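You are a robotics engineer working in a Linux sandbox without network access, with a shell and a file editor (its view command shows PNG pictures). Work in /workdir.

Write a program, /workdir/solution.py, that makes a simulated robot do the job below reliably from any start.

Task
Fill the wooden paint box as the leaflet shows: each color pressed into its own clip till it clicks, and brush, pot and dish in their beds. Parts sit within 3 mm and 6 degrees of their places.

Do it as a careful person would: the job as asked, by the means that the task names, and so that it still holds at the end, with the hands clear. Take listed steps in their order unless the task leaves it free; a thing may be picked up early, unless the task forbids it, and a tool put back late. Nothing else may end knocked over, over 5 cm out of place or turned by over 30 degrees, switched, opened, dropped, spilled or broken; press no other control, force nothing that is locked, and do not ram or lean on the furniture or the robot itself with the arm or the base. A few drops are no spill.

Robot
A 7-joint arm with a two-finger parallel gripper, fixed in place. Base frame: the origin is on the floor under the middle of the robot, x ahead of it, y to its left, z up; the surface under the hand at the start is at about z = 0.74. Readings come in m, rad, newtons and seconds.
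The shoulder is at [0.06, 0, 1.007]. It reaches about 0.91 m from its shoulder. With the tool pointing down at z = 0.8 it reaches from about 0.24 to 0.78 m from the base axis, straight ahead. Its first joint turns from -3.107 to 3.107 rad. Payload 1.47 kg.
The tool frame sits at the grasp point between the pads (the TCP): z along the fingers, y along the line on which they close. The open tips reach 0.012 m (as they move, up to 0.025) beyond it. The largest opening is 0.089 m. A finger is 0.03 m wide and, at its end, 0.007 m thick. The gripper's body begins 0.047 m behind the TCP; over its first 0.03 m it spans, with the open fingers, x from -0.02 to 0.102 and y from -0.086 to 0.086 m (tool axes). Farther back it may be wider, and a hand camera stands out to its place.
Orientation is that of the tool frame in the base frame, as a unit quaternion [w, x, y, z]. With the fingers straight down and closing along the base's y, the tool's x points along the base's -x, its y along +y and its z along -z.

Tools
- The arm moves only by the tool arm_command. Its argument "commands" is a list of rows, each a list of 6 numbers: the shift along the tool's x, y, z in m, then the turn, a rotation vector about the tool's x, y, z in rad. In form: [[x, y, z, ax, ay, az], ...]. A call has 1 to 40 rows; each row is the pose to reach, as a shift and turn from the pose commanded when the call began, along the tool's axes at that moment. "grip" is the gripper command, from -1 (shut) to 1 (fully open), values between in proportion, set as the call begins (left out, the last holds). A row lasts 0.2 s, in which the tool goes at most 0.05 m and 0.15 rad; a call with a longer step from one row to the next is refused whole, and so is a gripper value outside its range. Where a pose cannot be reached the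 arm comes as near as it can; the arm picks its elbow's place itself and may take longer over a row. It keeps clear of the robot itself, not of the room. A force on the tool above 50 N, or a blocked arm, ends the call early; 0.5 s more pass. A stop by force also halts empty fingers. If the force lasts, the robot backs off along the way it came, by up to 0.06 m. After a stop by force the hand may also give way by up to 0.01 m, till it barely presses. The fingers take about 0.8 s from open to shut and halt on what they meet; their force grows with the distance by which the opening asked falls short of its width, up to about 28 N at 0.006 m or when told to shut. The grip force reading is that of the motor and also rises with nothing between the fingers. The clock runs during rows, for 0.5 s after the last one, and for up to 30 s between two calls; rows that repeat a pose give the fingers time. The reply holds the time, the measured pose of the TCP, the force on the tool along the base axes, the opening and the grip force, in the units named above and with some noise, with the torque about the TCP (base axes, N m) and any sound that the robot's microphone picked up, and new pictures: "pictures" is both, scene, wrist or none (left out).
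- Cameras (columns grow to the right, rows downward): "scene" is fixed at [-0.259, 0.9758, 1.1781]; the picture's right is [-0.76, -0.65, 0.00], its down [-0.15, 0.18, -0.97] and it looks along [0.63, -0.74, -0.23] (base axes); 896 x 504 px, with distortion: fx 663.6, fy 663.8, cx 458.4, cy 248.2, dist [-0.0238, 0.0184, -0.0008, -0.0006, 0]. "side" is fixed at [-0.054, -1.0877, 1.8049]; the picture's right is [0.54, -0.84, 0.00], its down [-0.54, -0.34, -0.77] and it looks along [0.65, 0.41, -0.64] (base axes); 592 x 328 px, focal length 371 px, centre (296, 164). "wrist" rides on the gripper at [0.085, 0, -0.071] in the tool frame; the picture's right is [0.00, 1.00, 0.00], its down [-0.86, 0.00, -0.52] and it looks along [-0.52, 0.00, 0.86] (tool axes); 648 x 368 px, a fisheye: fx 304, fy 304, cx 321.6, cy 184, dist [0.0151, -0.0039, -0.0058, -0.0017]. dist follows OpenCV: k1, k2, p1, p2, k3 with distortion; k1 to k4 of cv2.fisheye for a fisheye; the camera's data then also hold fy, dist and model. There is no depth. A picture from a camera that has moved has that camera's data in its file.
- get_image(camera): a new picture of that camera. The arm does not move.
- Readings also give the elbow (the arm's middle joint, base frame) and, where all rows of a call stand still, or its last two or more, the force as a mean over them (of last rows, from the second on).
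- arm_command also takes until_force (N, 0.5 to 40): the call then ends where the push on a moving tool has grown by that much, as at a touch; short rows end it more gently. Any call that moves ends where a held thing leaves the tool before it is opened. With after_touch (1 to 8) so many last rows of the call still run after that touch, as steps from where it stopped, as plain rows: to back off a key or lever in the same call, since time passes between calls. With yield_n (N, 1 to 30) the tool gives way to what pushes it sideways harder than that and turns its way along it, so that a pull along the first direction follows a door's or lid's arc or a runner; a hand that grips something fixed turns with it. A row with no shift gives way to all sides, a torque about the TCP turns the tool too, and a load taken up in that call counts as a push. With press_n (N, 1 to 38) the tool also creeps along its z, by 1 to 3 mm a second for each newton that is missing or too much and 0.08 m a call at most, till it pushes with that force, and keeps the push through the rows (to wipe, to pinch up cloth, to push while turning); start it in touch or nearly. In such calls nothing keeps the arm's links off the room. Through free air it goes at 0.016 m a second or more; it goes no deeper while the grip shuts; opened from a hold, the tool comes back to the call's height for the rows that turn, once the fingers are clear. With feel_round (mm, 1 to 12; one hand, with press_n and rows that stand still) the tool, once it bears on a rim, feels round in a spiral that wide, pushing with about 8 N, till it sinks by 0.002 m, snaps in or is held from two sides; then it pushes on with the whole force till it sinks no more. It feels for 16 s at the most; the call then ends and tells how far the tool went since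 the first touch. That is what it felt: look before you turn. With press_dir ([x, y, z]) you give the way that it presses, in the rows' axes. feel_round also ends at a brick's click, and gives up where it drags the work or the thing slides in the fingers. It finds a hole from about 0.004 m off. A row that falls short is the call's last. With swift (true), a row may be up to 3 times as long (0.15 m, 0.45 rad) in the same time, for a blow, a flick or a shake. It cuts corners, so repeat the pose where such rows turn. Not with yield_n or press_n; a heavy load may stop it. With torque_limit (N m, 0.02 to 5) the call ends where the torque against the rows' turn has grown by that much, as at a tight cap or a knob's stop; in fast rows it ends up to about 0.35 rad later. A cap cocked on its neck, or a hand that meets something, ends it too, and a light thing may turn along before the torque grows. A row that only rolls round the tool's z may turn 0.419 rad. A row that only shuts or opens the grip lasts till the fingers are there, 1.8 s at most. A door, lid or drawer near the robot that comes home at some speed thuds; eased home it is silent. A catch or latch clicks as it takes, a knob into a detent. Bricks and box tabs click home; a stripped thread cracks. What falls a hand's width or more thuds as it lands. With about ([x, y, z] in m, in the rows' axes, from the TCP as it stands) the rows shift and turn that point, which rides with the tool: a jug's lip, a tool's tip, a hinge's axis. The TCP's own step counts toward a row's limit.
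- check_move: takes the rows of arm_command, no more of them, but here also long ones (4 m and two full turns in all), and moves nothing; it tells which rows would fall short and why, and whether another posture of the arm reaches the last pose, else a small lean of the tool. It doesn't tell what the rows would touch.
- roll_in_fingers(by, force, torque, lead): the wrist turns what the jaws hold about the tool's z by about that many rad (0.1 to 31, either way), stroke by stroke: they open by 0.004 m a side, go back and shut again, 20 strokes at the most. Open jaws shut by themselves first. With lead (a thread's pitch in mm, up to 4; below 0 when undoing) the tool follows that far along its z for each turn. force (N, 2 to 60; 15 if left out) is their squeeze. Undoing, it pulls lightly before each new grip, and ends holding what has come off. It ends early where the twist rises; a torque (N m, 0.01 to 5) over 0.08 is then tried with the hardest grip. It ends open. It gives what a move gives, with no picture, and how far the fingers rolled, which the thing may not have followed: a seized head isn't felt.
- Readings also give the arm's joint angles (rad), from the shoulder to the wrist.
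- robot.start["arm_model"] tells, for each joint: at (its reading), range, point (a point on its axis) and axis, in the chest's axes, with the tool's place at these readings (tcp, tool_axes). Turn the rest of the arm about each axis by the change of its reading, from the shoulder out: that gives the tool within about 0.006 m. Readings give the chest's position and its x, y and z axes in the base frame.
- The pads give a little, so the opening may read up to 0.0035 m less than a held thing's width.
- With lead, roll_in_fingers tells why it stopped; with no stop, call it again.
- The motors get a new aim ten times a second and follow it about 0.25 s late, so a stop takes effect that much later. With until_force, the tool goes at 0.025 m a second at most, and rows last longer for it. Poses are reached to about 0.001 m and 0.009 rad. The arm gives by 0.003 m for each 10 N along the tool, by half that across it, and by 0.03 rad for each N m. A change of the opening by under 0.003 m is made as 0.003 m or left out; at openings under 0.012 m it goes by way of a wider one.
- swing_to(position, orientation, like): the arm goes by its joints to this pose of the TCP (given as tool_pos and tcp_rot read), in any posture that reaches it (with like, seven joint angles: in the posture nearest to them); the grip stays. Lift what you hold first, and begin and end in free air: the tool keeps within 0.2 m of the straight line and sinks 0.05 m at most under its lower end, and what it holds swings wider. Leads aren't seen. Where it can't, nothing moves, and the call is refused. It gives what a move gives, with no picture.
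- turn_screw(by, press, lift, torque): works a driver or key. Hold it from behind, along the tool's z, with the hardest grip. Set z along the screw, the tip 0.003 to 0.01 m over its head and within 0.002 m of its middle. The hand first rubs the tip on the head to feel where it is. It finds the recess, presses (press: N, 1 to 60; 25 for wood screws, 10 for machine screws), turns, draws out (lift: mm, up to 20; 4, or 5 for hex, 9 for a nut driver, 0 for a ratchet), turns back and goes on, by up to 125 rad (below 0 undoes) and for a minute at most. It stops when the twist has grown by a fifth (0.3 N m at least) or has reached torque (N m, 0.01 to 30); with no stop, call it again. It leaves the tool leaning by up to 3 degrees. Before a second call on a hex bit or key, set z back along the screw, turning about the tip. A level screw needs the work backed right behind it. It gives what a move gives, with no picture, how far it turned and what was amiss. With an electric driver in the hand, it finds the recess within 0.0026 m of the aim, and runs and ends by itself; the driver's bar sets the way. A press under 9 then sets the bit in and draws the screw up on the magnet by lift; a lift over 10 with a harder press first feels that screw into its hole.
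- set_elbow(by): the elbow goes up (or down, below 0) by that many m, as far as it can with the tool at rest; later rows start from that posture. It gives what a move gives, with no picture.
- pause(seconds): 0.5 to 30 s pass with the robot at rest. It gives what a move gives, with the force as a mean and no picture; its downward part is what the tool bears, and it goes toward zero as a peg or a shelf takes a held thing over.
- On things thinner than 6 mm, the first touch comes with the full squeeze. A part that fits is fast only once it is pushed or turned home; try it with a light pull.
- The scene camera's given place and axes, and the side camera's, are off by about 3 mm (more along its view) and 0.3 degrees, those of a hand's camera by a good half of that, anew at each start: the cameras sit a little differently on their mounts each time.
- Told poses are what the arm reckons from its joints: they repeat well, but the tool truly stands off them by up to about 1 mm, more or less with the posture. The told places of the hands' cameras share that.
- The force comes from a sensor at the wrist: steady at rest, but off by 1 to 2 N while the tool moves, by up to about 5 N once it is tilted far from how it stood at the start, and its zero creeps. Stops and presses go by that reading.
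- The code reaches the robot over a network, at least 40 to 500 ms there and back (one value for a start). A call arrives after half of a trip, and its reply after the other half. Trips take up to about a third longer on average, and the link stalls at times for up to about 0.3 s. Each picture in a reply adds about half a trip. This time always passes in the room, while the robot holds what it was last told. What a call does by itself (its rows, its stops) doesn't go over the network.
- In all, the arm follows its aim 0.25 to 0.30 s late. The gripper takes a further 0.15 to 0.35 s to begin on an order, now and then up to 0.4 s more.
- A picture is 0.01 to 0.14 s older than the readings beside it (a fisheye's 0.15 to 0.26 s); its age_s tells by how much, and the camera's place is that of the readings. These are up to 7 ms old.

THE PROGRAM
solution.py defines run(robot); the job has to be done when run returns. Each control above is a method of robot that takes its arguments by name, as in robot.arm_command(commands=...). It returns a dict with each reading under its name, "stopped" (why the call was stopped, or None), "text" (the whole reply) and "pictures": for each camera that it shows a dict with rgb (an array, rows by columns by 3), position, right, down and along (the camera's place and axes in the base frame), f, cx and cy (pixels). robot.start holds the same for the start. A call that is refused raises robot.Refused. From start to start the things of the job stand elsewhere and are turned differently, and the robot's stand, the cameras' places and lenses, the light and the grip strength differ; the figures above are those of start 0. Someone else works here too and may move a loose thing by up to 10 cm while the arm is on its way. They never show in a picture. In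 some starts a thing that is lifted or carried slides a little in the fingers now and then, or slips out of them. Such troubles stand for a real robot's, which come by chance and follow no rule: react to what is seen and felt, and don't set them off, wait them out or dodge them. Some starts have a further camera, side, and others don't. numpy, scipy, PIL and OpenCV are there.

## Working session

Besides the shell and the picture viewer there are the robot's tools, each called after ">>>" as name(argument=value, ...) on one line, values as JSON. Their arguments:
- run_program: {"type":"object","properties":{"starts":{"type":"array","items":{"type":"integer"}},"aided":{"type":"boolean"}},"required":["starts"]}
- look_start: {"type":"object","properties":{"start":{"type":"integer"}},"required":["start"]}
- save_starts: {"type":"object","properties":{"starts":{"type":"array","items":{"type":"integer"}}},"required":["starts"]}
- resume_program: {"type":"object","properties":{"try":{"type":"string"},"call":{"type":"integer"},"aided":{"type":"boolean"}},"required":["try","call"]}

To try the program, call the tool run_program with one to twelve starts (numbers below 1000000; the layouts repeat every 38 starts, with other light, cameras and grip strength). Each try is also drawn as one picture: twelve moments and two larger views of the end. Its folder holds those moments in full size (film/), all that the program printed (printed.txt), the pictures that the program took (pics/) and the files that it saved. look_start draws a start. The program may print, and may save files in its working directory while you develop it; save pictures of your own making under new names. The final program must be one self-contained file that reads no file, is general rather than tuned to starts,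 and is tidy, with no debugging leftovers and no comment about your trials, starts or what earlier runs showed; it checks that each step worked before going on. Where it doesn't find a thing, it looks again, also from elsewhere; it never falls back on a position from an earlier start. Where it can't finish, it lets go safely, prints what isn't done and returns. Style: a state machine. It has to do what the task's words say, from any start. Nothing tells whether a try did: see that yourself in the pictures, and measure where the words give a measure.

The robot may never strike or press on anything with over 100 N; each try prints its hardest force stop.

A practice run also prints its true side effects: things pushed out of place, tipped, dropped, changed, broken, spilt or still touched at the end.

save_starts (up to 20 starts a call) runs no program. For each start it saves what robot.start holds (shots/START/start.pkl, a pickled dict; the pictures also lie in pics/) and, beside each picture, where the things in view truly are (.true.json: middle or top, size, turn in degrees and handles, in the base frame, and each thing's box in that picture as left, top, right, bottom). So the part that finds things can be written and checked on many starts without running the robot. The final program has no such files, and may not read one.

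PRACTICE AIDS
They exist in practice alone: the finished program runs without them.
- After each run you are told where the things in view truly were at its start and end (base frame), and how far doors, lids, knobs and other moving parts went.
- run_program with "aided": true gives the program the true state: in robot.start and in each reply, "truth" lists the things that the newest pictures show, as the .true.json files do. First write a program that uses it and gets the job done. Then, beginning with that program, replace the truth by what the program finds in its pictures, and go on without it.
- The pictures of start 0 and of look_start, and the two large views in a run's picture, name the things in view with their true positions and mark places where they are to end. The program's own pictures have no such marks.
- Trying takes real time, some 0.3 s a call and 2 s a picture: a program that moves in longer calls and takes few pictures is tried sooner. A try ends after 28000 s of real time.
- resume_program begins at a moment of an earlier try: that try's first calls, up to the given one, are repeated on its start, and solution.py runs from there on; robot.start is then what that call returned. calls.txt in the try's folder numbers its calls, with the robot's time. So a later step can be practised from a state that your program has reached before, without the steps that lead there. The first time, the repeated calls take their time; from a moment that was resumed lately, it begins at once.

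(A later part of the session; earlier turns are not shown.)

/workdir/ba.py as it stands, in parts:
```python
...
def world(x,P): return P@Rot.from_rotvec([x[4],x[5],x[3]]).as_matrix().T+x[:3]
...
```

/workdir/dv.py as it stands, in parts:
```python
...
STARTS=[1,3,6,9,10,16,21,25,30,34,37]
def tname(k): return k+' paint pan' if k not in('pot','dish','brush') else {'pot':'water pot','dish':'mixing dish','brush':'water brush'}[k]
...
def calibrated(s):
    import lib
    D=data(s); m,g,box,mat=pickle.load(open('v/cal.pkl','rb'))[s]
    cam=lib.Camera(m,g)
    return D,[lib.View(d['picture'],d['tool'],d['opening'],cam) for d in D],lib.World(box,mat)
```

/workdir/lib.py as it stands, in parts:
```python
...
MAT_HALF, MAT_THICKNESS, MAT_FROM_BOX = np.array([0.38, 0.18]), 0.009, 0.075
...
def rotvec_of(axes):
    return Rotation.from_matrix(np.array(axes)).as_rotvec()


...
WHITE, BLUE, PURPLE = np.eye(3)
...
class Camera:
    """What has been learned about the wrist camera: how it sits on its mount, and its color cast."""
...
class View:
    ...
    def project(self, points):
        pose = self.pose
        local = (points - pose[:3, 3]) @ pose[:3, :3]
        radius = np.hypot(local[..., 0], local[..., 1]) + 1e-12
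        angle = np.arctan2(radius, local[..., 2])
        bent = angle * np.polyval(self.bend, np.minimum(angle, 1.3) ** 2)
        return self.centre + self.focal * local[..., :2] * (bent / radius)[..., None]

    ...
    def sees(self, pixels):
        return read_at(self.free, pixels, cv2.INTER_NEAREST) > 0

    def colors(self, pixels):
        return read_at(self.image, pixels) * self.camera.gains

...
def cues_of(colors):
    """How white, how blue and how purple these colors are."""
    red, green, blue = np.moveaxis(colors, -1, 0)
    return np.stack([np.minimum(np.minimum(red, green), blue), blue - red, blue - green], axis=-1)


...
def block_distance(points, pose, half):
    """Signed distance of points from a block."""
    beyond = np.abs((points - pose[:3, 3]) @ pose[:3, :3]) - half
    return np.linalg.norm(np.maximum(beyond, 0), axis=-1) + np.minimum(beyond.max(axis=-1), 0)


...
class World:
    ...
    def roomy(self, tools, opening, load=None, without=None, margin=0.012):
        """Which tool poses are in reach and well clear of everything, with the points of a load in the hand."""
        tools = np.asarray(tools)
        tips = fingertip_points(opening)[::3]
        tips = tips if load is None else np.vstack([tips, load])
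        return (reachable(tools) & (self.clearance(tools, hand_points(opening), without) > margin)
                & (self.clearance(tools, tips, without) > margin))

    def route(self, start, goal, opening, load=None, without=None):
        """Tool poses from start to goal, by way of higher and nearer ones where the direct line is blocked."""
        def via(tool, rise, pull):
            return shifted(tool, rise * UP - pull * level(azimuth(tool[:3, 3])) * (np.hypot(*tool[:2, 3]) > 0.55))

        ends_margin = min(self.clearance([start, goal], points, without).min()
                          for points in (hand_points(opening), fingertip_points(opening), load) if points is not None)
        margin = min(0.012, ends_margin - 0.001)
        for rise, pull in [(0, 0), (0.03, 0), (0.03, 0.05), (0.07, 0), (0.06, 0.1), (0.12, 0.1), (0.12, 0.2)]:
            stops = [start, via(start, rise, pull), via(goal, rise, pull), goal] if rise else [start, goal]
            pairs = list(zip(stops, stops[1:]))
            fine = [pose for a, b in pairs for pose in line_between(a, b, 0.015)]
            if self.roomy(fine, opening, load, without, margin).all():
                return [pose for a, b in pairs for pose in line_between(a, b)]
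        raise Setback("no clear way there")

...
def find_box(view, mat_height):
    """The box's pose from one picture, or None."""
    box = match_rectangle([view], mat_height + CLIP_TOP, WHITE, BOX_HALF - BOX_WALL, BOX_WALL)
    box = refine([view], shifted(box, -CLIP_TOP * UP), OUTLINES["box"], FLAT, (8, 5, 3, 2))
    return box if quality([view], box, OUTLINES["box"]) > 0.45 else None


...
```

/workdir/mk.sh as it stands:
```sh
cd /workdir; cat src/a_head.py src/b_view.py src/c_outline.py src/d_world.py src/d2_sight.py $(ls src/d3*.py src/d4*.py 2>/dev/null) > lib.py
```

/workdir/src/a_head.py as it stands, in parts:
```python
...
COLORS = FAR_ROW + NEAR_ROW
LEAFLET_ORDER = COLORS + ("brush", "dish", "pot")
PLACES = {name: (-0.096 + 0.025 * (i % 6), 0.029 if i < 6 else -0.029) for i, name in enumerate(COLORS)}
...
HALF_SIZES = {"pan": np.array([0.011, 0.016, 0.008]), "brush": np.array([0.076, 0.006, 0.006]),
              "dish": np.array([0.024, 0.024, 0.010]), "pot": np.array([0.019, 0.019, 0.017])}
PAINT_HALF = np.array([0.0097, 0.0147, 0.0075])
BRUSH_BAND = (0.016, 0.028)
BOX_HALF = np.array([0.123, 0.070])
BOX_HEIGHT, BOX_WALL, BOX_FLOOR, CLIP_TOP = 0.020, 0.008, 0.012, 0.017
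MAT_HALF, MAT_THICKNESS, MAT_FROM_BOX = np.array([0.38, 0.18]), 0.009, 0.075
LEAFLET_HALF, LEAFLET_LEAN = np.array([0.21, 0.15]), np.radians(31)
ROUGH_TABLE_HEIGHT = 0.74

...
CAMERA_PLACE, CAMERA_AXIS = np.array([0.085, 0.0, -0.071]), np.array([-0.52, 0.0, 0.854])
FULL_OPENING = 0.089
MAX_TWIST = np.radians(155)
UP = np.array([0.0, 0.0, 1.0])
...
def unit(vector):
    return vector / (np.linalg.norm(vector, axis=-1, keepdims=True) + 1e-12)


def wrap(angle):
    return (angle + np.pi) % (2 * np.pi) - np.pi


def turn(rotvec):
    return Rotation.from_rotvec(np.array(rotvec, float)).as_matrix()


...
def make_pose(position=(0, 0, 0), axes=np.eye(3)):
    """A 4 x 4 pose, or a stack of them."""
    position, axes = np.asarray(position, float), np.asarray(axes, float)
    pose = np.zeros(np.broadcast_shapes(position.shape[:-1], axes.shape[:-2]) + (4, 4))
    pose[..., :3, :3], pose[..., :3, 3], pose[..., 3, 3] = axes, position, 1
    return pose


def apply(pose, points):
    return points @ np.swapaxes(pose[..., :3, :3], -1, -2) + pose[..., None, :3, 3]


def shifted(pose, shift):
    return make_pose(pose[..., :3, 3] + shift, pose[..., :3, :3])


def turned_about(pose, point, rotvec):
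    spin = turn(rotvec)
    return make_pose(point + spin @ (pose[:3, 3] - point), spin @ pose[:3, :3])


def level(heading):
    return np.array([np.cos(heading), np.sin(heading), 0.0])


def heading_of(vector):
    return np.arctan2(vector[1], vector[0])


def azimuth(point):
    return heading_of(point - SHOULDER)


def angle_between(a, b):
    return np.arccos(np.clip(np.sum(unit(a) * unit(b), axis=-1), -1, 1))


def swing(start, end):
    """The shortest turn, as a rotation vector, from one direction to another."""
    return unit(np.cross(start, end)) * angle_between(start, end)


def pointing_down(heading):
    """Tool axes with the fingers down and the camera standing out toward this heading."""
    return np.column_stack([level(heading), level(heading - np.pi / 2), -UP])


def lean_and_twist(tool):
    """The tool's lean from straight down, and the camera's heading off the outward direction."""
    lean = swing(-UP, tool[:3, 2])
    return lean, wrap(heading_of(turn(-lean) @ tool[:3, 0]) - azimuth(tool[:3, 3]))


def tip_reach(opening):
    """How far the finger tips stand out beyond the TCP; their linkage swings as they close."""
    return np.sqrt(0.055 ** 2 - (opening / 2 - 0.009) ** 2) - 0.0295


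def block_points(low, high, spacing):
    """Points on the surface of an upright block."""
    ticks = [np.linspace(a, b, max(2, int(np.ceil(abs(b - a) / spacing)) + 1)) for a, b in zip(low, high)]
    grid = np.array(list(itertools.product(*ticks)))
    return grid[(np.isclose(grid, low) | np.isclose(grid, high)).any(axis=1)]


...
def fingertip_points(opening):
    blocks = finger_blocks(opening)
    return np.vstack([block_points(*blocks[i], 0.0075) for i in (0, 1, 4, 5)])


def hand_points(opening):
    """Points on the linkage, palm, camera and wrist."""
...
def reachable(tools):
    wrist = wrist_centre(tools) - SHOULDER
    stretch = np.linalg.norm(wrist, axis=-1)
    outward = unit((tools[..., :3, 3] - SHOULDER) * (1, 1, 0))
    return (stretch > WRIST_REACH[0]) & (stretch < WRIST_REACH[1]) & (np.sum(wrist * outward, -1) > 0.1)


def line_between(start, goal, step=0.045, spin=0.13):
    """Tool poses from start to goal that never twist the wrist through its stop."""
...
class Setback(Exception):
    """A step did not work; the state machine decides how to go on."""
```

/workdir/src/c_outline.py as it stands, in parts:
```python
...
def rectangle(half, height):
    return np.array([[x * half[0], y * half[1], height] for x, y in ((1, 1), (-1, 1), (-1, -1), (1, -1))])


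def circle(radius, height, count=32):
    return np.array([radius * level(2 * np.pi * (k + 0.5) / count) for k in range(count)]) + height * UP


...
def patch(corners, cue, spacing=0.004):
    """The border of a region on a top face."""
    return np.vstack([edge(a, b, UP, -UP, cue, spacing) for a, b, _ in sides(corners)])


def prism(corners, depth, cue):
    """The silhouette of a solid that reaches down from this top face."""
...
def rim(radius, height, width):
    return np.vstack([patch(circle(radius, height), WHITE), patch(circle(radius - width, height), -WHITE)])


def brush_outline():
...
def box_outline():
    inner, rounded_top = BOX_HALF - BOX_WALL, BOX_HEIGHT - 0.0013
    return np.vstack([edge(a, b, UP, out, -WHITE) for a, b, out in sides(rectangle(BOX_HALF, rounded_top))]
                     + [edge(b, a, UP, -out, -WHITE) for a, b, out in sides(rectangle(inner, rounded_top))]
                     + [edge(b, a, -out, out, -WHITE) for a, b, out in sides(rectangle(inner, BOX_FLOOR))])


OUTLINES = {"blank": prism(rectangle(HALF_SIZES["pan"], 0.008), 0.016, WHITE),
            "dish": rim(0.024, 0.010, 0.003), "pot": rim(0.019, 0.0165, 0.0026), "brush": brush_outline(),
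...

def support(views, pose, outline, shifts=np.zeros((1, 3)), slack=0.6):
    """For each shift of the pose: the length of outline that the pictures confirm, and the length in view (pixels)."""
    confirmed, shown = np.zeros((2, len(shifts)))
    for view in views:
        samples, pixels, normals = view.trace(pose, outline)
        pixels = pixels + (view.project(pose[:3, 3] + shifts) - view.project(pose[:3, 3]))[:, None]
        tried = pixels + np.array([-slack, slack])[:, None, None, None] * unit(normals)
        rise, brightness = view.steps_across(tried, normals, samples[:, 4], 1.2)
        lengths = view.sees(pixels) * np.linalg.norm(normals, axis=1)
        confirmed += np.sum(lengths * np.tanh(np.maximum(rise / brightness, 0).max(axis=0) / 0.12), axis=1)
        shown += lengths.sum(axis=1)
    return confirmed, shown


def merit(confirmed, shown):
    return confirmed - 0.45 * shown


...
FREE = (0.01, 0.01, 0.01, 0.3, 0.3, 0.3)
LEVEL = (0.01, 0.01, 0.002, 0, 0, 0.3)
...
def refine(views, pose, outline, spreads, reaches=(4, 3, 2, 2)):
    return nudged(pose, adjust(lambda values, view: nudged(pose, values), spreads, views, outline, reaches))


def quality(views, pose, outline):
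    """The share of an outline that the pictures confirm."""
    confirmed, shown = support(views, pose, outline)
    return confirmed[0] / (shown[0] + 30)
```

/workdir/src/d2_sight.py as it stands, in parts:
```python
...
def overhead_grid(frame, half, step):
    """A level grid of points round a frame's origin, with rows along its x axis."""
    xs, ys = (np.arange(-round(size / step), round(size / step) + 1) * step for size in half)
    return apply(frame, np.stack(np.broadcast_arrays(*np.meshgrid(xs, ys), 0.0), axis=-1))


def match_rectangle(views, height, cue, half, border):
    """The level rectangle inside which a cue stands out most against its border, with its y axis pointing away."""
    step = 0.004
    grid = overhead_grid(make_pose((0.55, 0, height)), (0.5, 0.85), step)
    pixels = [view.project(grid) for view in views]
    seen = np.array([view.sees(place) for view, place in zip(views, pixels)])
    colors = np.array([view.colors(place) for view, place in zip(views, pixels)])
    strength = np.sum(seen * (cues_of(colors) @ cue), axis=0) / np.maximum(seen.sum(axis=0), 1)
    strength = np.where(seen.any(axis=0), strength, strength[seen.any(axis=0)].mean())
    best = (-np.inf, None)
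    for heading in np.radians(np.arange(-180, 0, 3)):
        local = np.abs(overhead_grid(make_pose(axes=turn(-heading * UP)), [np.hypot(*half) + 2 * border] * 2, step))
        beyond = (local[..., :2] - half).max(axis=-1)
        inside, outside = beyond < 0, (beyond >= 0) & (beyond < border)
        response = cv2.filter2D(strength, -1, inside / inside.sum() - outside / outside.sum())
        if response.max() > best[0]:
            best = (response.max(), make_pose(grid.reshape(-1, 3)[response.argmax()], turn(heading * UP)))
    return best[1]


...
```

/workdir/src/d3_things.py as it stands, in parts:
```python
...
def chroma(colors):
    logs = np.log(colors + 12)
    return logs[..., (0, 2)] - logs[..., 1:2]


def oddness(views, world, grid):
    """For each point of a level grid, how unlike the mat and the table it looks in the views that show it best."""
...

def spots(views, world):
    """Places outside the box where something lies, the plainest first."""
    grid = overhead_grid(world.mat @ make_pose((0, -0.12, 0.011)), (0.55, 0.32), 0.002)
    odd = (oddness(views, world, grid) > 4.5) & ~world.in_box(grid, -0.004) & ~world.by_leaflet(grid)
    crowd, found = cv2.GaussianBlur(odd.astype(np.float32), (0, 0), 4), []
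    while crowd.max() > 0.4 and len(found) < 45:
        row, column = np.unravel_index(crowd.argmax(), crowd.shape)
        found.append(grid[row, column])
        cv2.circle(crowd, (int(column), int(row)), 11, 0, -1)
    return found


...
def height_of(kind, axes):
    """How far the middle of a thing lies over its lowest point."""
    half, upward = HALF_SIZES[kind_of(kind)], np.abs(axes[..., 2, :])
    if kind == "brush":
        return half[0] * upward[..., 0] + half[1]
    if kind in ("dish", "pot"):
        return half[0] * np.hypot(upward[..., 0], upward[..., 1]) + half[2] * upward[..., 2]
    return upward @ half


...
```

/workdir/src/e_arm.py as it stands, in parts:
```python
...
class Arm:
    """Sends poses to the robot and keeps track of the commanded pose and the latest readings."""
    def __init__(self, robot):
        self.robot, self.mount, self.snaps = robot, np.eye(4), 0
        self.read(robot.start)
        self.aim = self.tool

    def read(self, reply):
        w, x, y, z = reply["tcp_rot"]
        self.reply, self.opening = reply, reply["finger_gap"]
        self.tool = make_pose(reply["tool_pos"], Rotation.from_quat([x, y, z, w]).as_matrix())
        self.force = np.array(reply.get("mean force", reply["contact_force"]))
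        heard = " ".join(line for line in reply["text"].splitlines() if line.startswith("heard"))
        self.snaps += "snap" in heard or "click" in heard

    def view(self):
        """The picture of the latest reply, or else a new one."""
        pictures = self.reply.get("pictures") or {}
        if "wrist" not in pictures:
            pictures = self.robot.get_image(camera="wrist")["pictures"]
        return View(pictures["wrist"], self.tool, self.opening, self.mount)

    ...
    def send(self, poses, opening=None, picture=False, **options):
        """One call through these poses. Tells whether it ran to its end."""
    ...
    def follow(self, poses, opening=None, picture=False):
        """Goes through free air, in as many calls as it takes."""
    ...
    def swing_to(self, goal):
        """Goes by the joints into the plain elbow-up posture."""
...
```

```bash
cd /workdir && python - <<'E'
s=open('src/a_head.py').read()
s=s.replace('''BRUSH_BAND = (0.016, 0.028)
''','''BRUSH_BAND = (0.016, 0.028)
# A paint's tint: log red / green, log blue / green, and log brightness against the pan's white rim.
TINTS = {"white": (0, 0, 0.17), "yellow": (0.15, -1.6, -0.1), "orange": (0.55, -1.0, -0.2), "red": (1.4, -0.1, -0.55),
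         "pink": (0.5, 0.25, 0), "purple": (0.6, 0.95, -0.4), "blue": (-0.7, 0.65, -0.4), "teal": (-1.3, 0, -0.4),
         "green": (-0.85, -0.65, -0.5), "brown": (0.45, -0.5, -0.75), "grey": (0, 0.05, -0.2), "black": (0, 0.05, -1.3)}
''')
s=s.replace('''LEAFLET_HALF,''','''REST_PLACES, REST_HALF = ((-0.280, 0.045), (-0.180, 0.045)), np.array([0.005, 0.020, 0.008])
LEAFLET_HALF,''',1)
open('src/a_head.py','w').write(s)
s=open('src/c_outline.py').read()
a=s.index('OUTLINES = {'); b=s.index('def support(')
s=s[:a]+'''PAINTS = {"pan": patch(rectangle(PAINT_HALF, PAINT_HALF[2]), -WHITE),
          "white": patch(rectangle(PAINT_HALF - 0.0004, PAINT_HALF[2]), WHITE)}
OUTLINES = {"blank": prism(rectangle(HALF_SIZES["pan"], 0.008), 0.016, WHITE), "brush": brush_outline(),
            "dish": rim(0.024, 0.010, 0.003), "pot": rim(0.019, 0.0165, 0.0026),
            "box": box_outline(), "mat": patch(rectangle(MAT_HALF, 0), PURPLE, 0.015)}
OUTLINES.update({look: np.vstack([OUTLINES["blank"], paint]) for look, paint in PAINTS.items()})


'''+s[b:]
open('src/c_outline.py','w').write(s)
E
cat > src/d_world.py <<'E'


# ---------------------------------------------------------------- the table and what stands on it

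def kind_of(name):
    return name if name in HALF_SIZES else "pan"


def height_of(kind, axes):
    """How far the middle of a thing lies over its lowest point."""
    half, upward = HALF_SIZES[kind], np.abs(axes[..., 2, :])
    if kind == "brush":
        return half[0] * upward[..., 0] + half[1]
    if kind == "pan":
        return upward @ half
    return half[0] * np.hypot(upward[..., 0], upward[..., 1]) + half[2] * upward[..., 2]


def body_points(kind):
    half = HALF_SIZES[kind]
    if kind in ("dish", "pot"):
        return np.vstack([circle(half[0], side * half[2], 12) for side in (1, -1)])
    return block_points(-half, half, 0.012)


def block_distance(points, pose, half):
    """Signed distance of points from a block."""
    beyond = np.abs((points - pose[:3, 3]) @ pose[:3, :3]) - half
    return np.linalg.norm(np.maximum(beyond, 0), axis=-1) + np.minimum(beyond.max(axis=-1), 0)


def within(points, pose, half):
    return (np.abs(((points - pose[:3, 3]) @ pose[:3, :3])[..., :2]) < half[:2]).all(axis=-1)


@dataclass(eq=False)
class Thing:
    """A loose part. Its look names the outline that fits it; a pan has a tint once its paint has been seen."""
    look: str
    pose: np.ndarray
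    tint: np.ndarray = None

    @property
    def kind(self):
        return kind_of(self.look)

    @property
    def position(self):
        return self.pose[:3, 3]

    @property
    def tilt(self):
        return angle_between(self.pose[:3, 2], UP)


@dataclass
class World:
    box: np.ndarray
    mat: np.ndarray
    loose: list = field(default_factory=list)
    seated: list = field(default_factory=list)

    @property
    def mat_height(self):
        return self.mat[2, 3]

    def on_mat(self, points, margin=0.0):
        return within(points, self.mat, MAT_HALF - margin)

    def in_box(self, points, margin=0.0):
        return within(points, self.box, BOX_HALF - margin)

    def by_leaflet(self, points):
        return within(points, self.mat @ make_pose((0, MAT_HALF[1] + 0.192, 0)), np.array([LEAFLET_HALF[0] + 0.01, 0.2]))

    def ground(self, points):
        return self.mat_height + np.where(self.in_box(points), BOX_FLOOR, np.where(self.on_mat(points), 0, -MAT_THICKNESS))

    def levels_near(self, point, size):
        """The heights on which a thing of this size may rest near the point."""
        around = point + circle(size, 0, 12)
        heights = set(self.ground(around).round(5))
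        if self.in_box(point, -0.01):
            heights |= {self.mat_height + CLIP_TOP, self.mat_height + BOX_FLOOR + 2 * HALF_SIZES["pan"][2]}
        if any(block_distance(point, *rest) < size for rest in self.rests()):
            heights.add(self.mat_height + REST_HALF[2])
        return sorted(heights)

    def place_of(self, name):
        return self.box @ make_pose((*PLACES[name], BOX_FLOOR + HALF_SIZES[kind_of(name)][2]))

    def named(self, name):
        """The loose thing that goes by this name, or None. Pans share out the colors that are still missing."""
        things = [thing for thing in self.loose if thing.kind == kind_of(name)]
        if name not in COLORS:
            return things[-1] if things else None
        missing = [color for color in COLORS if color not in self.seated]
        costs = np.full((len(missing), len(things) + len(missing)), 0.7)
        for (row, color), (column, thing) in itertools.product(enumerate(missing), enumerate(things)):
            costs[row, column] = 0.6 if thing.tint is None else tint_gap(thing.tint, color)
        column = linear_sum_assignment(costs)[1][missing.index(name)]
        return things[column] if column < len(things) else None

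    def rests(self):
        return [(self.mat @ make_pose((*place, 0)), REST_HALF) for place in REST_PLACES]

    def parts(self, without=None):
        """The rests and all parts of the kit, as (pose, half size) blocks."""
        return (self.rests() + [(self.place_of(name), HALF_SIZES[kind_of(name)]) for name in self.seated]
                + [(thing.pose, HALF_SIZES[thing.kind]) for thing in self.loose if thing is not without])

    def furniture(self):
        """The box, the leaflet on its easel and the room beside the table."""
        foot = make_pose((0, MAT_HALF[1] - 0.004, -MAT_THICKNESS), turn((-LEAFLET_LEAN, 0, 0)))
        blocks = [(self.mat @ foot @ make_pose((0, 0.1, LEAFLET_HALF[1])), np.insert(LEAFLET_HALF, 1, 0.1) + 0.004),
                  (self.mat @ make_pose((MAT_HALF[0] + 0.43, 0, 0)), np.array([0.2, 2, 0.25])),
                  (self.box, np.r_[BOX_HALF, CLIP_TOP])]
        for axis, side in itertools.product((0, 1), (1, -1)):
            middle, half = np.zeros(3), np.r_[BOX_HALF, BOX_HEIGHT]
            middle[axis], half[axis] = side * (BOX_HALF[axis] - BOX_WALL / 2), BOX_WALL / 2
            blocks.append((self.box @ make_pose(middle), half))
        return blocks

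    def obstacles(self, without=None):
        table = (self.mat @ make_pose((0, 0, -MAT_THICKNESS - 0.1)), np.array([2, 2, 0.1]))
        mat = (self.mat @ make_pose((0, 0, -0.1)), np.r_[MAT_HALF, 0.1])
        return [table, mat] + self.furniture() + self.parts(without)

    def roomy(self, tools, opening, load=None, margin=0.012):
        """Which tool poses are in reach and well clear of everything, with the points of a load in the hand."""
        groups = [hand_points(opening), fingertip_points(opening)] + ([] if load is None else [load])
        gaps = np.min([clearance(tools, points, self.obstacles()) for points in groups], axis=0)
        return reachable(np.asarray(tools)) & (gaps > margin)

    def route(self, start, goal, opening, load=None):
        """Tool poses from start to goal, by way of higher and nearer ones where the direct line is blocked."""
        def via(tool, rise, pull):
            return shifted(tool, rise * UP - pull * level(azimuth(tool[:3, 3])) * (np.hypot(*tool[:2, 3]) > 0.55))

        detours = [(0, 0), (0.03, 0), (0.03, 0.05), (0.07, 0), (0.06, 0.1), (0.12, 0.1), (0.12, 0.2)]
        for margin, (rise, pull) in itertools.product((0.012, 0.003), detours):
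            stops = [start, via(start, rise, pull), via(goal, rise, pull), goal] if rise else [start, goal]
            pairs = list(zip(stops, stops[1:]))
            fine = [pose for a, b in pairs for pose in line_between(a, b, 0.015)]
            if self.roomy(fine, opening, load, margin).all():
                return [pose for a, b in pairs for pose in line_between(a, b)]
        raise Setback("no clear way there")

    def viewpoint(self, target, heading, distance=0.1635, leans=(0, 10, 20, 30, 40, -10)):
        """A tool pose whose camera looks at the target from about this side, leaning outward only as far as it must."""
        for aside, lean, farther in itertools.product((0, 0.45, -0.45, 0.9, -0.9), np.radians(leans), (0, 0.025)):
            axes = pointing_down(heading + aside)
            tool = make_pose(target - axes @ (CAMERA_PLACE + (distance + farther) * CAMERA_AXIS), axes)
            tool = turned_about(tool, target, lean * level(azimuth(target) - np.pi / 2))
            if twist_allowed(tool) and self.roomy([tool], FULL_OPENING, margin=0.014)[0]:
                return tool
        return None


def tint_gap(tint, color):
    """How unlike a paint color this tint is; strong tints vary more."""
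    wanted = np.array(TINTS[color])
    return np.linalg.norm(tint - wanted) / (1 + 0.5 * np.linalg.norm(wanted))


def clearance(tools, points, blocks):
    """For each tool pose, the least distance of these tool-frame points from the blocks, up to 5 cm."""
    cloud = apply(np.asarray(tools), points)
    middles = cloud.mean(axis=-2)
    size = np.linalg.norm(points - points.mean(axis=0), axis=1).max()
    least = np.full(cloud.shape[:-2], 0.05)
    for pose, half in blocks:
        near = block_distance(middles, pose, half) < size + 0.05
        if near.any():
            least[near] = np.minimum(least[near], block_distance(cloud[near], pose, half).min(axis=-1))
    return least
E
python - <<'E'
s=open('/workdir/src/a_head.py').read()
s=s.replace('''def tip_reach(''','''def twist_allowed(tool):
    return abs(lean_and_twist(tool)[1]) < MAX_TWIST


def tip_reach(''')
open('/workdir/src/a_head.py','w').write(s)
s=open('/workdir/src/d3_things.py').read()
s=s[:s.index('def spots(')]+'''def spots(views, world, frame, half):
    """Places in an area, outside the box, where something lies; the plainest first."""
    grid = overhead_grid(shifted(frame, (world.mat_height + 0.011 - frame[2, 3]) * UP), half, 0.002)
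    odd = (oddness(views, world, grid) > 4.5) & ~world.in_box(grid, -0.004) & ~world.by_leaflet(grid)
    crowd, found = cv2.GaussianBlur(odd.astype(np.float32), (0, 0), 4), []
    while crowd.max() > 0.4 and len(found) < 45:
        row, column = np.unravel_index(crowd.argmax(), crowd.shape)
        found.append(grid[row, column])
        cv2.circle(crowd, (int(column), int(row)), 11, 0, -1)
    return found


def resting_axes(look):
    """The ways in which a pan, the dish or the pot may lie."""
    def spun(axes, span):
        return [turn(np.radians(heading) * UP) @ axes for heading in range(0, span, 12)]

    leans = [np.eye(3)] + [turn(0.45 * level(k * np.pi / 4)) for k in range(8)]
    on_side, on_end = turn((0, np.pi / 2, 0)), turn((np.pi / 2, 0, 0))
    if look in ("dish", "pot"):
        return leans + spun(on_side, 360)
    span = 180 if look == "blank" else 360
    return [axes for lean in leans for axes in spun(lean, 180)] + spun(on_side, span) + spun(on_end, span)


def search(views, world, look, near, radius, choices):
    """The pose near a place, with about one of these orientations, in which an outline fits the pictures best."""
    outline, kind = OUTLINES[look], kind_of(look)
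    offsets = overhead_grid(np.eye(4), (radius, radius), 0.0018).reshape(-1, 3)
    offsets = offsets[np.linalg.norm(offsets, axis=1) < radius + 0.001]
    levels = world.levels_near(near, HALF_SIZES[kind].max() + 0.003)
    shifts = np.vstack([offsets + (height - near[2]) * UP for height in levels])
    guesses = []
    for axes in choices:
        pose = make_pose(near + height_of(kind, axes) * UP, axes)
        merits = merit(*support(views, pose, outline[::2], shifts, 1.3))
        guesses.append((merits.max(), shifted(pose, shifts[merits.argmax()])))
    guesses.sort(key=lambda guess: -guess[0])
    return best_of(views, [Thing(look, refine(views, pose, outline, FREE)) for _, pose in guesses[:4]])


def best_of(views, things):
    return max(things, key=lambda thing: merit(*support(views, thing.pose, OUTLINES[thing.look]))[0])


def read_tint(views, pan):
    """The tint of a pan's paint, or None where no picture shows the paint."""
    middle, normal = apply(pan.pose, PAINT_HALF[None] * UP)[0], pan.pose[:3, 2]
    tints = []
    for view in views:
        paint = view.project(overhead_grid(shifted(pan.pose, middle - pan.position), (0.005, 0.009), 0.002))
        border = view.project(apply(pan.pose, patch(rectangle(PAINT_HALF + 0.0006, 0.008), WHITE)[:, 0]))
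        if (normal @ unit(view.position - middle) > 0.25 and view.sees(paint).all()
                and quality([view], pan.pose, PAINTS[pan.look]) > 0.35):
            color = np.median(view.colors(paint).reshape(-1, 3), axis=0)
            white = np.percentile(view.colors(border).mean(axis=-1), 70)
            tints.append([*chroma(color), np.log((color.mean() + 12) / (white + 12)) + 0.3 * (1 - normal[2])])
    return np.mean(tints, axis=0) if tints else None


def search_pan(views, world, near, radius):
    """Looks for a pan by its paint, else as a plain block whose paint is white or turned away."""
    pan = search(views, world, "pan", near, radius, resting_axes("pan"))
    if quality(views, pan.pose, PAINTS["pan"]) < 0.75:
        block = search(views, world, "blank", near, radius, resting_axes("blank")).pose
        ways = itertools.product(PAINTS, (block, block @ make_pose(axes=turn((0, np.pi, 0)))))
        pan = best_of(views, [pan] + [Thing(look, refine(views, pose, OUTLINES[look], FREE, (2, 2))) for look, pose in ways])
    pan.tint = read_tint(views, pan)
    return pan


def search_brush(views, world, near, radius, heading):
    choices = [turn((heading + aside) * UP) @ turn((0, dip, 0))
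               for aside in np.radians(np.arange(-4, 5, 2)) for dip in (0, -0.05, 0.05, -0.1, 0.1)]
    brush = search(views, world, "brush", near, radius, choices)
    along = brush.pose[:3, 0]
    across = unit(np.cross(UP, along))
    brush.pose[:3, :3] = np.column_stack([along, across, np.cross(along, across)])
    return brush


def settled(views, world, thing):
    """Where a thing lies flat on the ground, fits it again with that knowledge."""
    ups = thing.pose[:3, :3].T * np.sign(thing.pose[2, :3, None])
    up = ups[np.argmax(ups[:, 2])]
    pose = turned_about(thing.pose, thing.position, swing(up, UP))
    height = world.ground(thing.position) + height_of(thing.kind, pose[:3, :3])
    if angle_between(up, UP) < (0.025 if thing.kind == "brush" else 0.14) and abs(height - pose[2, 3]) < 0.004:
        thing.pose = refine(views, pose, OUTLINES[thing.look], LEVEL, (2, 2))
        thing.pose[2, 3] = height
    return thing


def confirmed(views, world, thing):
    """The thing, if every picture bears it out; else None."""
    shares = [quality([view], thing.pose, OUTLINES[thing.look]) for view in views]
    return settled(views, world, thing) if min(shares) > 0.4 and np.mean(shares) > 0.6 else None


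def locate(views, world, known):
    """A known thing as these pictures show it, or None where it is no longer there."""
    if known.kind == "pan":
        thing = search_pan(views, world, known.position, 0.008)
    elif known.kind == "brush":
        thing = search_brush(views, world, known.position, 0.008, heading_of(known.pose[:3, 0]))
    else:
        thing = search(views, world, known.kind, known.position, 0.008, resting_axes(known.kind))
    return confirmed(views, world, thing)


def views_of(views, point, size=0.02):
    """The few views that show a place best."""
    showing = [view for view in views if view.sees(view.project(point + circle(size, 0, 8))).all()]
    showing.sort(key=lambda view: np.linalg.norm(view.position - point))
    return [view for view in showing[:3] if unit(view.position - point)[2] > 0.7] or showing[:1]


def find_brush(views, world):
    """Finds the brush by its blue handle."""
    handle_half = np.array([(HALF_SIZES["brush"][0] + BRUSH_BAND[0]) / 2, 0.006])
    handle = match_rectangle(views, world.mat_height + 0.008, BLUE, handle_half, 0.01, 0.002)
    views = views_of(views, handle[:3, 3], 0.03)
    if not views:
        return None
    headings = heading_of(handle[:3, 0]) + np.array([0, np.pi])
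    offset = HALF_SIZES["brush"][0] - handle_half[0]
    ways = [search_brush(views, world, handle[:3, 3] + offset * level(heading), 0.01, heading) for heading in headings]
    return confirmed(views, world, best_of(views, ways))


def discover(views, world, places):
    """Adds to the world what lies at these places and is not yet known."""
    for place in places:
        seeing = views_of(views, place)
        if not seeing or any(within(place, pose, half + 0.008) for pose, half in map(footprint, world.parts())):
            continue
        options = [search_pan(seeing, world, place, 0.01)]
        if options[0].tint is None or quality(seeing, options[0].pose, OUTLINES[options[0].look]) < 0.75:
            options += [search(seeing, world, kind, place, 0.02, resting_axes(kind)) for kind in ("dish", "pot")]
        thing = confirmed(seeing, world, best_of(seeing, options))
        if thing and all(block_distance(thing.position, *part) > 0.002 for part in world.parts()):
            world.loose.append(thing)


def footprint(block):
    """A level rectangle that covers a block."""
    pose, half = block
    longest = pose[:3, np.argmax(half * np.hypot(pose[0, :3], pose[1, :3]))]
    axes = turn(heading_of(longest) * UP)
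    return make_pose(pose[:3, 3], axes), np.abs(axes.T @ pose[:3, :3]) @ half
'''
open('/workdir/src/d3_things.py','w').write(s)
s=open('/workdir/src/d2_sight.py').read()
s=s.replace('def match_rectangle(views, height, cue, half, border):','def match_rectangle(views, height, cue, half, border, step=0.004):').replace('    step = 0.004\n','')
open('/workdir/src/d2_sight.py','w').write(s)
E
sh mk.sh; cat > t_sur.py <<'E'
from t_fit import *
for s in map(int,sys.argv[1:]):
    D,V,W=calibrated(s); off=W.box[:3,3]-np.array(D[1]['truth']['wooden paint box']['centre']); off[2]=0
    sv=[v for v,d in zip(V,D) if d['tag']=='survey']; T=D[9]['truth']
    t0=time.time()
    b=find_brush(sv,W)
    if b: W.loose.append(b)
    t1=time.time()
    S=spots(sv,W,W.mat@make_pose((0,-0.1,0)),(0.55,0.3))
    discover(sv,W,S)
    print(s,'spots',len(S),'things',len(W.loose),'time',round(t1-t0,1),round(time.time()-t1,1))
    used=[]
    for k in LEAFLET_ORDER:
        th=W.named(k); t=T[tname(k)]
        if th is None: print('   MISSING',k,t['tilt']); continue
        used.append(th)
        e=(th.position-t['centre']-off)*1e3; q=quality(views_of(sv,th.position),th.pose,OUTLINES[th.look])
        gap=None if th.tint is None else round(tint_gap(th.tint,k),2)
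        if np.abs(e).max()>3 or abs(np.degrees(th.tilt)-t['tilt'])>8 or q<0.65 or (gap or 0)>0.3 or k=='brush': print('  ',k,th.look,e.round(1),round(np.degrees(th.tilt)),t['tilt'],'q',round(q,2),gap)
    for th in W.loose:
        if th not in used: print('   EXTRA',th.look,((th.position-W.mat[:3,3])@W.mat[:3,:3]).round(3),round(np.degrees(th.tilt)),th.tint,quality(views_of(sv,th.position),th.pose,OUTLINES[th.look]).round(2))
    th=W.named('brush')
    if th:
        vs=[v for v,d in zip(V,D) if d['tag']=='close brush']; n=locate(vs,W,th); t=T['water brush']
        print('   close brush',None if n is None else (((n.position-t['centre']-off)@n.pose[:3,:3]*1e3).round(1),round(np.degrees(n.tilt),1),round(np.degrees(wrap(heading_of(n.pose[:3,0])-np.radians(t['yaw']))),1),[quality([v],n.pose,OUTLINES['brush']).round(2) for v in vs]))
E
export OMP_NUM_THREADS=1 OPENBLAS_NUM_THREADS=1; python t_sur.py 1 3 6 9 10 16 > v/o1 2>&1 & python t_sur.py 21 25 30 34 37 > v/o2 2>&1; wait; cat v/o1 v/o2 | sed 's/np.float64//g; s/array//g'
```

```text
1 spots 26 things 13 time 1.5 7.7
   white white [-4.   4.1 -6.6] 18 0 q 0.87 0.08
   yellow pan [128.3 271.    6. ] 180 90 q 0.76 None
   MISSING pink 0
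   green pan [-2.3  0.8  0. ] 0 0 q 0.59 0.06
   brush brush [-0.6 -1.8  5. ] 9 0 q 0.79 None
   MISSING pot 0
   close brush (([ 2.3, -0.2,  0. ]), (0.0), (0.2), [(0.88), (0.89)])
3 spots 34 things 15 time 1.5 8.7
   yellow pan [-0.2  0.1  2.7] 12 0 q 0.77 0.11
   purple pan [ 0.8  0.3 -0.3] 9 0 q 0.79 0.09
   black pan [ 0.5 -0.1  1.6] 10 0 q 0.9 0.09
   brush brush [-3.5  0.7  0. ] 0 0 q 0.9 None
   close brush (([3.1, 0.9, 0. ]), (0.0), (-0.4), [(0.83), (0.87)])
6 spots 31 things 14 time 1.6 7.9
   red pan [ 2.3 -1.1  0.8] 15 0 q 0.89 0.14
   MISSING pink 0
   blue pan [-1.8  0.8  1. ] 18 0 q 0.9 0.07
   teal pan [-3.9  1.7 -2.6] 27 0 q 0.89 0.03
   green pan [-4.  -2.3 -3.2] 27 0 q 0.66 0.06
   black pan [-1.3 -0.9  2.7] 14 0 q 0.89 0.08
   brush brush [ 1.6 -1.7 -4.3] 1 0 q 0.86 None
   dish dish [-1.4 -2.5  1.5] 18 0 q 0.91 None
   close brush (([1.1, 0.6, 0. ]), (0.0), (0.0), [(0.89), (0.85)])
9 spots 29 things 15 time 1.6 9.6
   yellow pan [-0.4  0.4  6.1] 11 0 q 0.9 0.12
   red pan [-1.6  2.1  0.4] 24 0 q 0.89 0.03
   brown pan [2.2 1.9 2.6] 23 0 q 0.9 0.11
   grey white [-0.8 -1.6  0.8] 21 0 q 0.71 0.06
   black pan [-1.7  3.6 -2.7] 24 0 q 0.86 0.06
   brush brush [2.1 1.8 0. ] 0 0 q 0.94 None
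   close brush (([4. , 0.1, 0. ]), (0.0), (0.5), [(0.87), (0.86)])
10 spots 30 things 15 time 1.7 6.8
   white white [2.6 3.  8.9] 8 27 q 0.82 0.07
   red pan [1.7 0.3 2.7] 15 0 q 0.83 0.1
   purple pan [ 0.5  1.4 -0.2] 8 0 q 0.78 0.17
   blue pan [-0.   0.5  0.2] 9 0 q 0.82 0.1
   grey pan [ 1.5 -0.8  2.3] 11 0 q 0.88 0.04
   black pan [-0.6  4.4 -4. ] 23 0 q 0.9 0.09
   brush brush [1.2 3.3 0. ] 0 0 q 0.92 None
   close brush (([ 1.2, -0.8,  0. ]), (0.0), (0.5), [(0.64), (0.89)])
16 spots 27 things 15 time 1.5 6.1
   yellow pan [-0.5  0.9 -2.8] 9 0 q 0.79 0.04
   orange pan [ 1.5 -4.5 -3.5] 24 0 q 0.65 0.05
   pink pan [-0.9  0.3  0. ] 0 0 q 0.6 0.02
   teal pan [-2.7 -0.1  0.7] 22 0 q 0.89 0.09
   green pan [-1.4 -2.6  0.2] 22 0 q 0.9 0.03
   brush brush [-3.4 -0.3  0. ] 0 0 q 0.91 None
   close brush (([ 3.6, -0.7,  0. ]), (0.0), (0.5), [(0.89), (0.88)])
21 spots 28 things 15 time 1.6 7.5
   white white [-1.1  0.7  9.3] 14 21 q 0.82 0.08
   yellow pan [ 0.8 -0.2  0. ] 0 0 q 0.62 0.12
   pink white [1.2 1.6 4.2] 14 0 q 0.76 0.1
   blue pan [-0.7  0.8  1.2] 9 0 q 0.8 0.06
   teal pan [ 9.6 -4.8 10.2] 32 0 q 0.0 0.11
   green pan [-0.1 -0.3  0.6] 8 0 q 0.85 0.1
   brush brush [0.5 2.5 1.7] 0 0 q 0.92 None
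   pot pot [-0.1  0.6  0. ] 0 0 q 0.62 None
   close brush (([ 0.6, -0. , -1.4]), (0.1), (-0.2), [(0.87), (0.89)])
25 spots 32 things 15 time 1.5 10.4
   red pan [ 0.4 -2.   4. ] 17 0 q 0.71 0.04
   pink pan [ 1.4 -1.2  4.7] 5 0 q 0.78 0.05
   blue pan [1.1 0.5 3.6] 20 0 q 0.69 0.1
   brown pan [1.3 1.7 1.9] 20 0 q 0.9 0.13
   black pan [-4.3  6.2 -4.9] 24 0 q 0.67 0.18
   brush brush [1.  0.8 0. ] 0 0 q 0.83 None
   pot pot [ 3.1 -0.1  0. ] 0 0 q 0.71 None
   close brush (([ 4.4, -0. ,  0. ]), (0.0), (-0.1), [(0.86), (0.86)])
30 spots 29 things 14 time 1.4 9.6
   pink pan [-0.2 -0.1  5.9] 4 0 q 0.72 0.11
   grey pan [-0.3  0.3 -0.1] 10 0 q 0.68 0.03
   brush brush [ -1.6  -1.2 -10.7] 9 0 q 0.66 None
   MISSING pot 0
   close brush (([2.9, 0.1, 0. ]), (0.0), (0.2), [(0.86), (0.84)])
34 spots 29 things 15 time 1.5 8.7
   orange white [-0.3 -0.9 -6.1] 89 90 q 0.75 None
   red pan [ 0.4  2.6 -4.2] 97 90 q 0.74 None
   blue pan [-0.7  2.2  5.4] 27 0 q 0.8 0.13
   green pan [-1.8  3.  -1.1] 20 0 q 0.88 0.05
   black pan [ 2.9  0.6 -0.3] 20 0 q 0.9 0.19
   brush brush [ 0.1 -1.2 -4.5] 4 4 q 0.73 None
   close brush (([ 1.2, -0. , -0.6]), (3.5), (0.5), [(0.88), (0.9)])
37 spots 23 things 14 time 1.7 6.6
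   orange pan [-1.1 -1.9 -1.9] 13 0 q 0.81 0.16
   MISSING teal 90
   brown pan [-1.  -3.3 -4.3] 8 0 q 0.73 0.25
   black pan [ 5.5 -0.9 -4.8] 20 0 q 0.67 0.22
   brush brush [ 2.1 -3.4  0. ] 0 0 q 0.87 None
   dish dish [6.6 3.6 7.8] 82 0 q 0.87 None
   MISSING pot 0
   EXTRA white [ 0.399 -0.045  0.01 ] 8 [ 0.00738811 -0.0118351   0.1730822 ] 0.79
   close brush (([3.9, 0.5, 0. ]), (0.0), (0.1), [(0.85), (0.82)])
```

```bash
cd /workdir && cat > t_dbg.py <<'E'
from t_fit import *
P=[]
for s in STARTS:
    D,V,W=calibrated(s); off=W.box[:3,3]-np.array(D[1]['truth']['wooden paint box']['centre']); off[2]=0
    vs=[v for v,d in zip(V,D) if d['tag']=='close brush']; t=D[-1]['truth']['water brush']
    if t['tilt']: continue
    pose=make_pose(np.array(t['centre'])+off,turn(np.radians(t['yaw'])*UP))
    x=np.arange(-0.085,0.085,0.00025); r=[]
    for v in vs:
        c=np.mean([v.colors(v.project(apply(pose,np.c_[x,x*0+y,x*0+0.006]))) for y in (-0.001,0,0.001)],0); cu=cues_of(c)
        g=lambda k:np.gradient(cv2.GaussianBlur(cu[:,k:k+1],(0,0),2)[:,0])
        pk=lambda a,lo,hi:x[np.argmax(a*((x>lo)&(x<hi)))]*1e3
        r.append([pk(g(1),-0.083,-0.068),pk(-g(1),0.01,0.026),pk(g(0),0.024,0.038),pk(-g(0),0.068,0.083)])
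    print(s,np.round(np.mean(r,0),1),np.round(np.diff(r,axis=0)[0],1))
E
python t_dbg.py
python - <<'E'
s=open('/workdir/src/e_arm.py').read()
s=s.replace('self.robot, self.mount, self.snaps = robot, np.eye(4), 0','self.robot, self.camera, self.snaps = robot, Camera(), 0').replace('self.opening, self.mount)','self.opening, self.camera)')
open('/workdir/src/e_arm.py','w').write(s)
E
cat > dev_lag.py <<'E'


def run(robot):
    arm=Arm(robot)
    home=make_pose((0.48,0.08,1.05),turn(0.45*level(-np.pi/2))@pointing_down(0.1))
    arm.swing_to(home); arm.follow([home],picture=True)
    box=find_box(arm.view(),0.749)
    W=World(box,box@make_pose((0,MAT_FROM_BOX,0)))
    def go(tool):
        arm.follow(W.route(arm.aim,tool,FULL_OPENING),picture=True)
        a=arm.view(); t0=arm.tool; age=arm.reply['pictures']['wrist']['age_s']
        arm.send([arm.aim]*3,picture=True); b=arm.view()
        g=lambda v:cv2.cvtColor(v.image,cv2.COLOR_RGB2GRAY)
        sh=[cv2.phaseCorrelate(g(a)[20:200,c:c+180].astype(float),g(b)[20:200,c:c+180].astype(float),cv2.createHanningWindow((180,180),cv2.CV_64F))[0] for c in (100,360)]
        print(age,np.round(sh,2).tolist(),np.round((arm.tool-t0)[:3,3]*1e3,2),np.round(np.degrees(rotvec_of(t0[:3,:3].T@arm.tool[:3,:3])),2))
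    for u,v in [(-0.33,0.12),(-0.11,0.12),(0.11,0.12),(0.33,-0.1)]:
        p=apply(box,np.array([[u,v,0]]))[0]
        go(W.viewpoint(p,azimuth(p),0.26,leans=(25,15,35,5,45)))
    for u,v in [(0,0),(0.2,0.15)]:
        p=apply(box,np.array([[u,v,0.01]]))[0]
        for s in (1,-1): go(W.viewpoint(p,azimuth(p)+s*np.pi/2))
E
sh mk.sh; cat lib.py src/e_arm.py dev_lag.py > solution.py
```

```text
1 [-76.4  18.4  30.8  74.5] [1.8 0.8 1.  0.5]
3 [-75.8  19.   31.4  75.4] [ 1.   1.5  1.3 -0.8]
6 [-74.4  20.   32.6  76.4] [1.8 0.  0.2 1.8]
9 [-75.1  19.8  32.4  76. ] [ 0.2 -1.  -0.8  0. ]
10 [-76.4  19.   31.6  75. ] [ 0.2  1.   0.8 -1. ]
16 [-75.5  19.3  32.   75.6] [1.5 0.5 0.5 0.2]
21 [-75.4  19.9  32.1  75.6] [ 1.8 -1.3 -0.8  0.8]
25 [-74.1  19.8  32.   73.8] [ 4.2 -0.5  0.   0. ]
30 [-75.6  19.5  31.9  75.8] [ 0.8 -0.5 -0.3  1.5]
37 [-74.9  19.5  32.3  75.5] [2.2 1.  0.5 3. ]
```

>>> run_program(starts=[9,25], aided=true)

```text
start 9: the program ran to its end; ended at 58 s after 21 calls; force stops 0; side effects: none; picture: runs/010_start9/film.png
truly, at the start (base frame, m): water pot middle [0.747, 0.057, 0.766], turned -34.0 degrees; mixing dish middle [0.685, -0.402, 0.759], turned -167.0 degrees; water brush middle [0.677, 0.219, 0.755], turned 47.0 degrees; white paint pan middle [0.564, -0.398, 0.757], turned 11.0 degrees; yellow paint pan middle [0.438, 0.322, 0.757], turned -36.0 degrees; orange paint pan middle [0.493, -0.306, 0.757], turned -13.0 degrees; red paint pan middle [0.391, 0.102, 0.748], turned -166.0 degrees; pink paint pan middle [0.554, 0.254, 0.757], turned 135.0 degrees; purple paint pan middle [0.75, -0.192, 0.757], turned -3.0 degrees; blue paint pan middle [0.718, -0.058, 0.757], turned -120.0 degrees; teal paint pan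 middle [0.408, -0.243, 0.751], turned 170.0 degrees; green paint pan middle [0.54, -0.326, 0.757], turned -170.0 degrees; brown paint pan middle [0.527, 0.324, 0.757], turned 180.0 degrees; grey paint pan middle [0.303, -0.34, 0.748], turned 51.0 degrees; black paint pan middle [0.361, -0.076, 0.748], turned 112.0 degrees; wooden paint box middle [0.535, -0.05, 0.759], turned -90.0 degrees
truly, at the end (base frame, m): water pot middle [0.747, 0.057, 0.766], turned -34.0 degrees; mixing dish middle [0.685, -0.402, 0.759], turned -167.0 degrees; water brush middle [0.677, 0.219, 0.755], turned 47.0 degrees; white paint pan middle [0.564, -0.398, 0.757], turned 11.0 degrees; yellow paint pan middle [0.438, 0.322, 0.757], turned -36.0 degrees; orange paint pan middle [0.493, -0.306, 0.757], turned -13.0 degrees; red paint pan middle [0.391, 0.102, 0.748], turned -166.0 degrees; pink paint pan middle [0.554, 0.254, 0.757], turned 135.0 degrees; purple paint pan middle [0.75, -0.192, 0.757], turned -3.0 degrees; blue paint pan middle [0.718, -0.058, 0.757], turned -120.0 degrees; teal paint pan middle [0.408, -0.243, 0.751], turned 170.0 degrees; green paint pan middle [0.54, -0.326, 0.757], turned -170.0 degrees; brown paint pan middle [0.527, 0.324, 0.757], turned 180.0 degrees; grey paint pan middle [0.303, -0.34, 0.748], turned 51.0 degrees; black paint pan middle [0.361, -0.076, 0.748], turned 112.0 degrees; watercolor box board middle [0.61, -0.05, 0.748], turned -90.0 degrees
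0.186 [[0.01, 0.07], [-0.33, -0.2]] [ 0.  -0.1  0.3] [0. 0. 0.]
0.21 [[0.9, 0.7], [0.05, 1.24]] [-0.1  0.3 -0.1] [ 0.03 -0.11 -0.11]
0.195 [[0.63, -0.44], [0.37, 0.06]] [0.  0.2 0.1] [0. 0. 0.]
0.183 [[0.59, 0.04], [0.3, 0.55]] [0.3 0.2 0.1] [-0.1   0.04 -0.02]
0.204 [[0.08, -0.29], [-0.1, -0.57]] [-0.1 -0.1  0. ] [0. 0. 0.]
0.184 [[-0.05, -0.13], [0.05, 0.03]] [0. 0. 0.] [-0.   -0.   -0.08]
0.2 [[0.24, -0.95], [1.29, 1.27]] [-0.3 -0.2  0.1] [0.   0.   0.16]
0.21 [[-0.16, 0.1], [0.02, 0.44]] [-0.1 -0.1  0. ] [0. 0. 0.]

start 25: the program ran to its end; ended at 53 s after 20 calls; force stops 0; side effects: none; picture: runs/010_start25/film.png
truly, at the start (base frame, m): water pot middle [0.665, 0.034, 0.766], turned 32.0 degrees; mixing dish middle [0.738, -0.065, 0.759], turned -132.0 degrees; water brush middle [0.741, 0.502, 0.755], turned 44.0 degrees; white paint pan middle [0.459, 0.15, 0.748], turned 147.0 degrees; yellow paint pan middle [0.401, 0.314, 0.748], turned 42.0 degrees; orange paint pan middle [0.59, -0.022, 0.757], turned -9.0 degrees; red paint pan middle [0.504, 0.547, 0.757], turned 81.0 degrees; pink paint pan middle [0.524, 0.615, 0.757], turned 28.0 degrees; purple paint pan middle [0.699, 0.221, 0.757], turned -29.0 degrees; blue paint pan middle [0.799, 0.365, 0.757], turned -8.0 degrees; teal paint pan middle [0.409, 0.165, 0.748], turned 97.0 degrees; green paint pan middle [0.377, -0.022, 0.748], turned -157.0 degrees; brown paint pan middle [0.532, 0.444, 0.757], turned -109.0 degrees; grey paint pan middle [0.41, 0.06, 0.748], turned 151.0 degrees; black paint pan middle [0.366, 0.374, 0.748], turned -81.0 degrees; wooden paint box middle [0.585, 0.25, 0.759], turned -90.0 degrees
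truly, at the end (base frame, m): water pot middle [0.665, 0.034, 0.766], turned 32.0 degrees; mixing dish middle [0.738, -0.065, 0.759], turned -132.0 degrees; water brush middle [0.741, 0.502, 0.755], turned 44.0 degrees; white paint pan middle [0.459, 0.15, 0.748], turned 147.0 degrees; yellow paint pan middle [0.401, 0.314, 0.748], turned 42.0 degrees; orange paint pan middle [0.59, -0.022, 0.757], turned -9.0 degrees; red paint pan middle [0.504, 0.547, 0.757], turned 81.0 degrees; pink paint pan middle [0.524, 0.615, 0.757], turned 28.0 degrees; purple paint pan middle [0.699, 0.221, 0.757], turned -29.0 degrees; blue paint pan middle [0.799, 0.365, 0.757], turned -8.0 degrees; teal paint pan middle [0.409, 0.165, 0.748], turned 97.0 degrees; green paint pan middle [0.377, -0.022, 0.748], turned -157.0 degrees; brown paint pan middle [0.532, 0.444, 0.757], turned -109.0 degrees; grey paint pan middle [0.41, 0.06, 0.748], turned 151.0 degrees; black paint pan middle [0.366, 0.374, 0.748], turned -81.0 degrees; watercolor box board middle [0.66, 0.25, 0.748], turned -90.0 degrees
0.17 [[-0.28, 0.62], [-1.25, 0.39]] [ 0.  -0.3 -0.1] [0. 0. 0.]
0.182 [[1.0, 0.18], [0.71, 0.62]] [ 0.2 -0.1 -0.1] [0. 0. 0.]
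0.19 [[1.09, -0.17], [1.03, 0.3]] [0.  0.2 0.1] [-0.11 -0.01 -0.02]
0.168 [[0.13, -0.05], [0.06, 0.32]] [0.1 0.2 0. ] [ 0.02  0.   -0.11]
0.191 [[0.13, -0.17], [-0.09, -0.51]] [-0.1 -0.1  0.1] [0. 0. 0.]
0.182 [[0.11, -0.22], [0.08, 0.1]] [0.  0.  0.1] [0. 0. 0.]
0.165 [[0.01, 0.22], [-0.13, 0.17]] [ 0.  -0.1  0. ] [0. 0. 0.]
0.163 [[-0.02, -0.02], [-0.12, 0.22]] [ 0.  -0.1  0. ] [0. 0. 0.]
```

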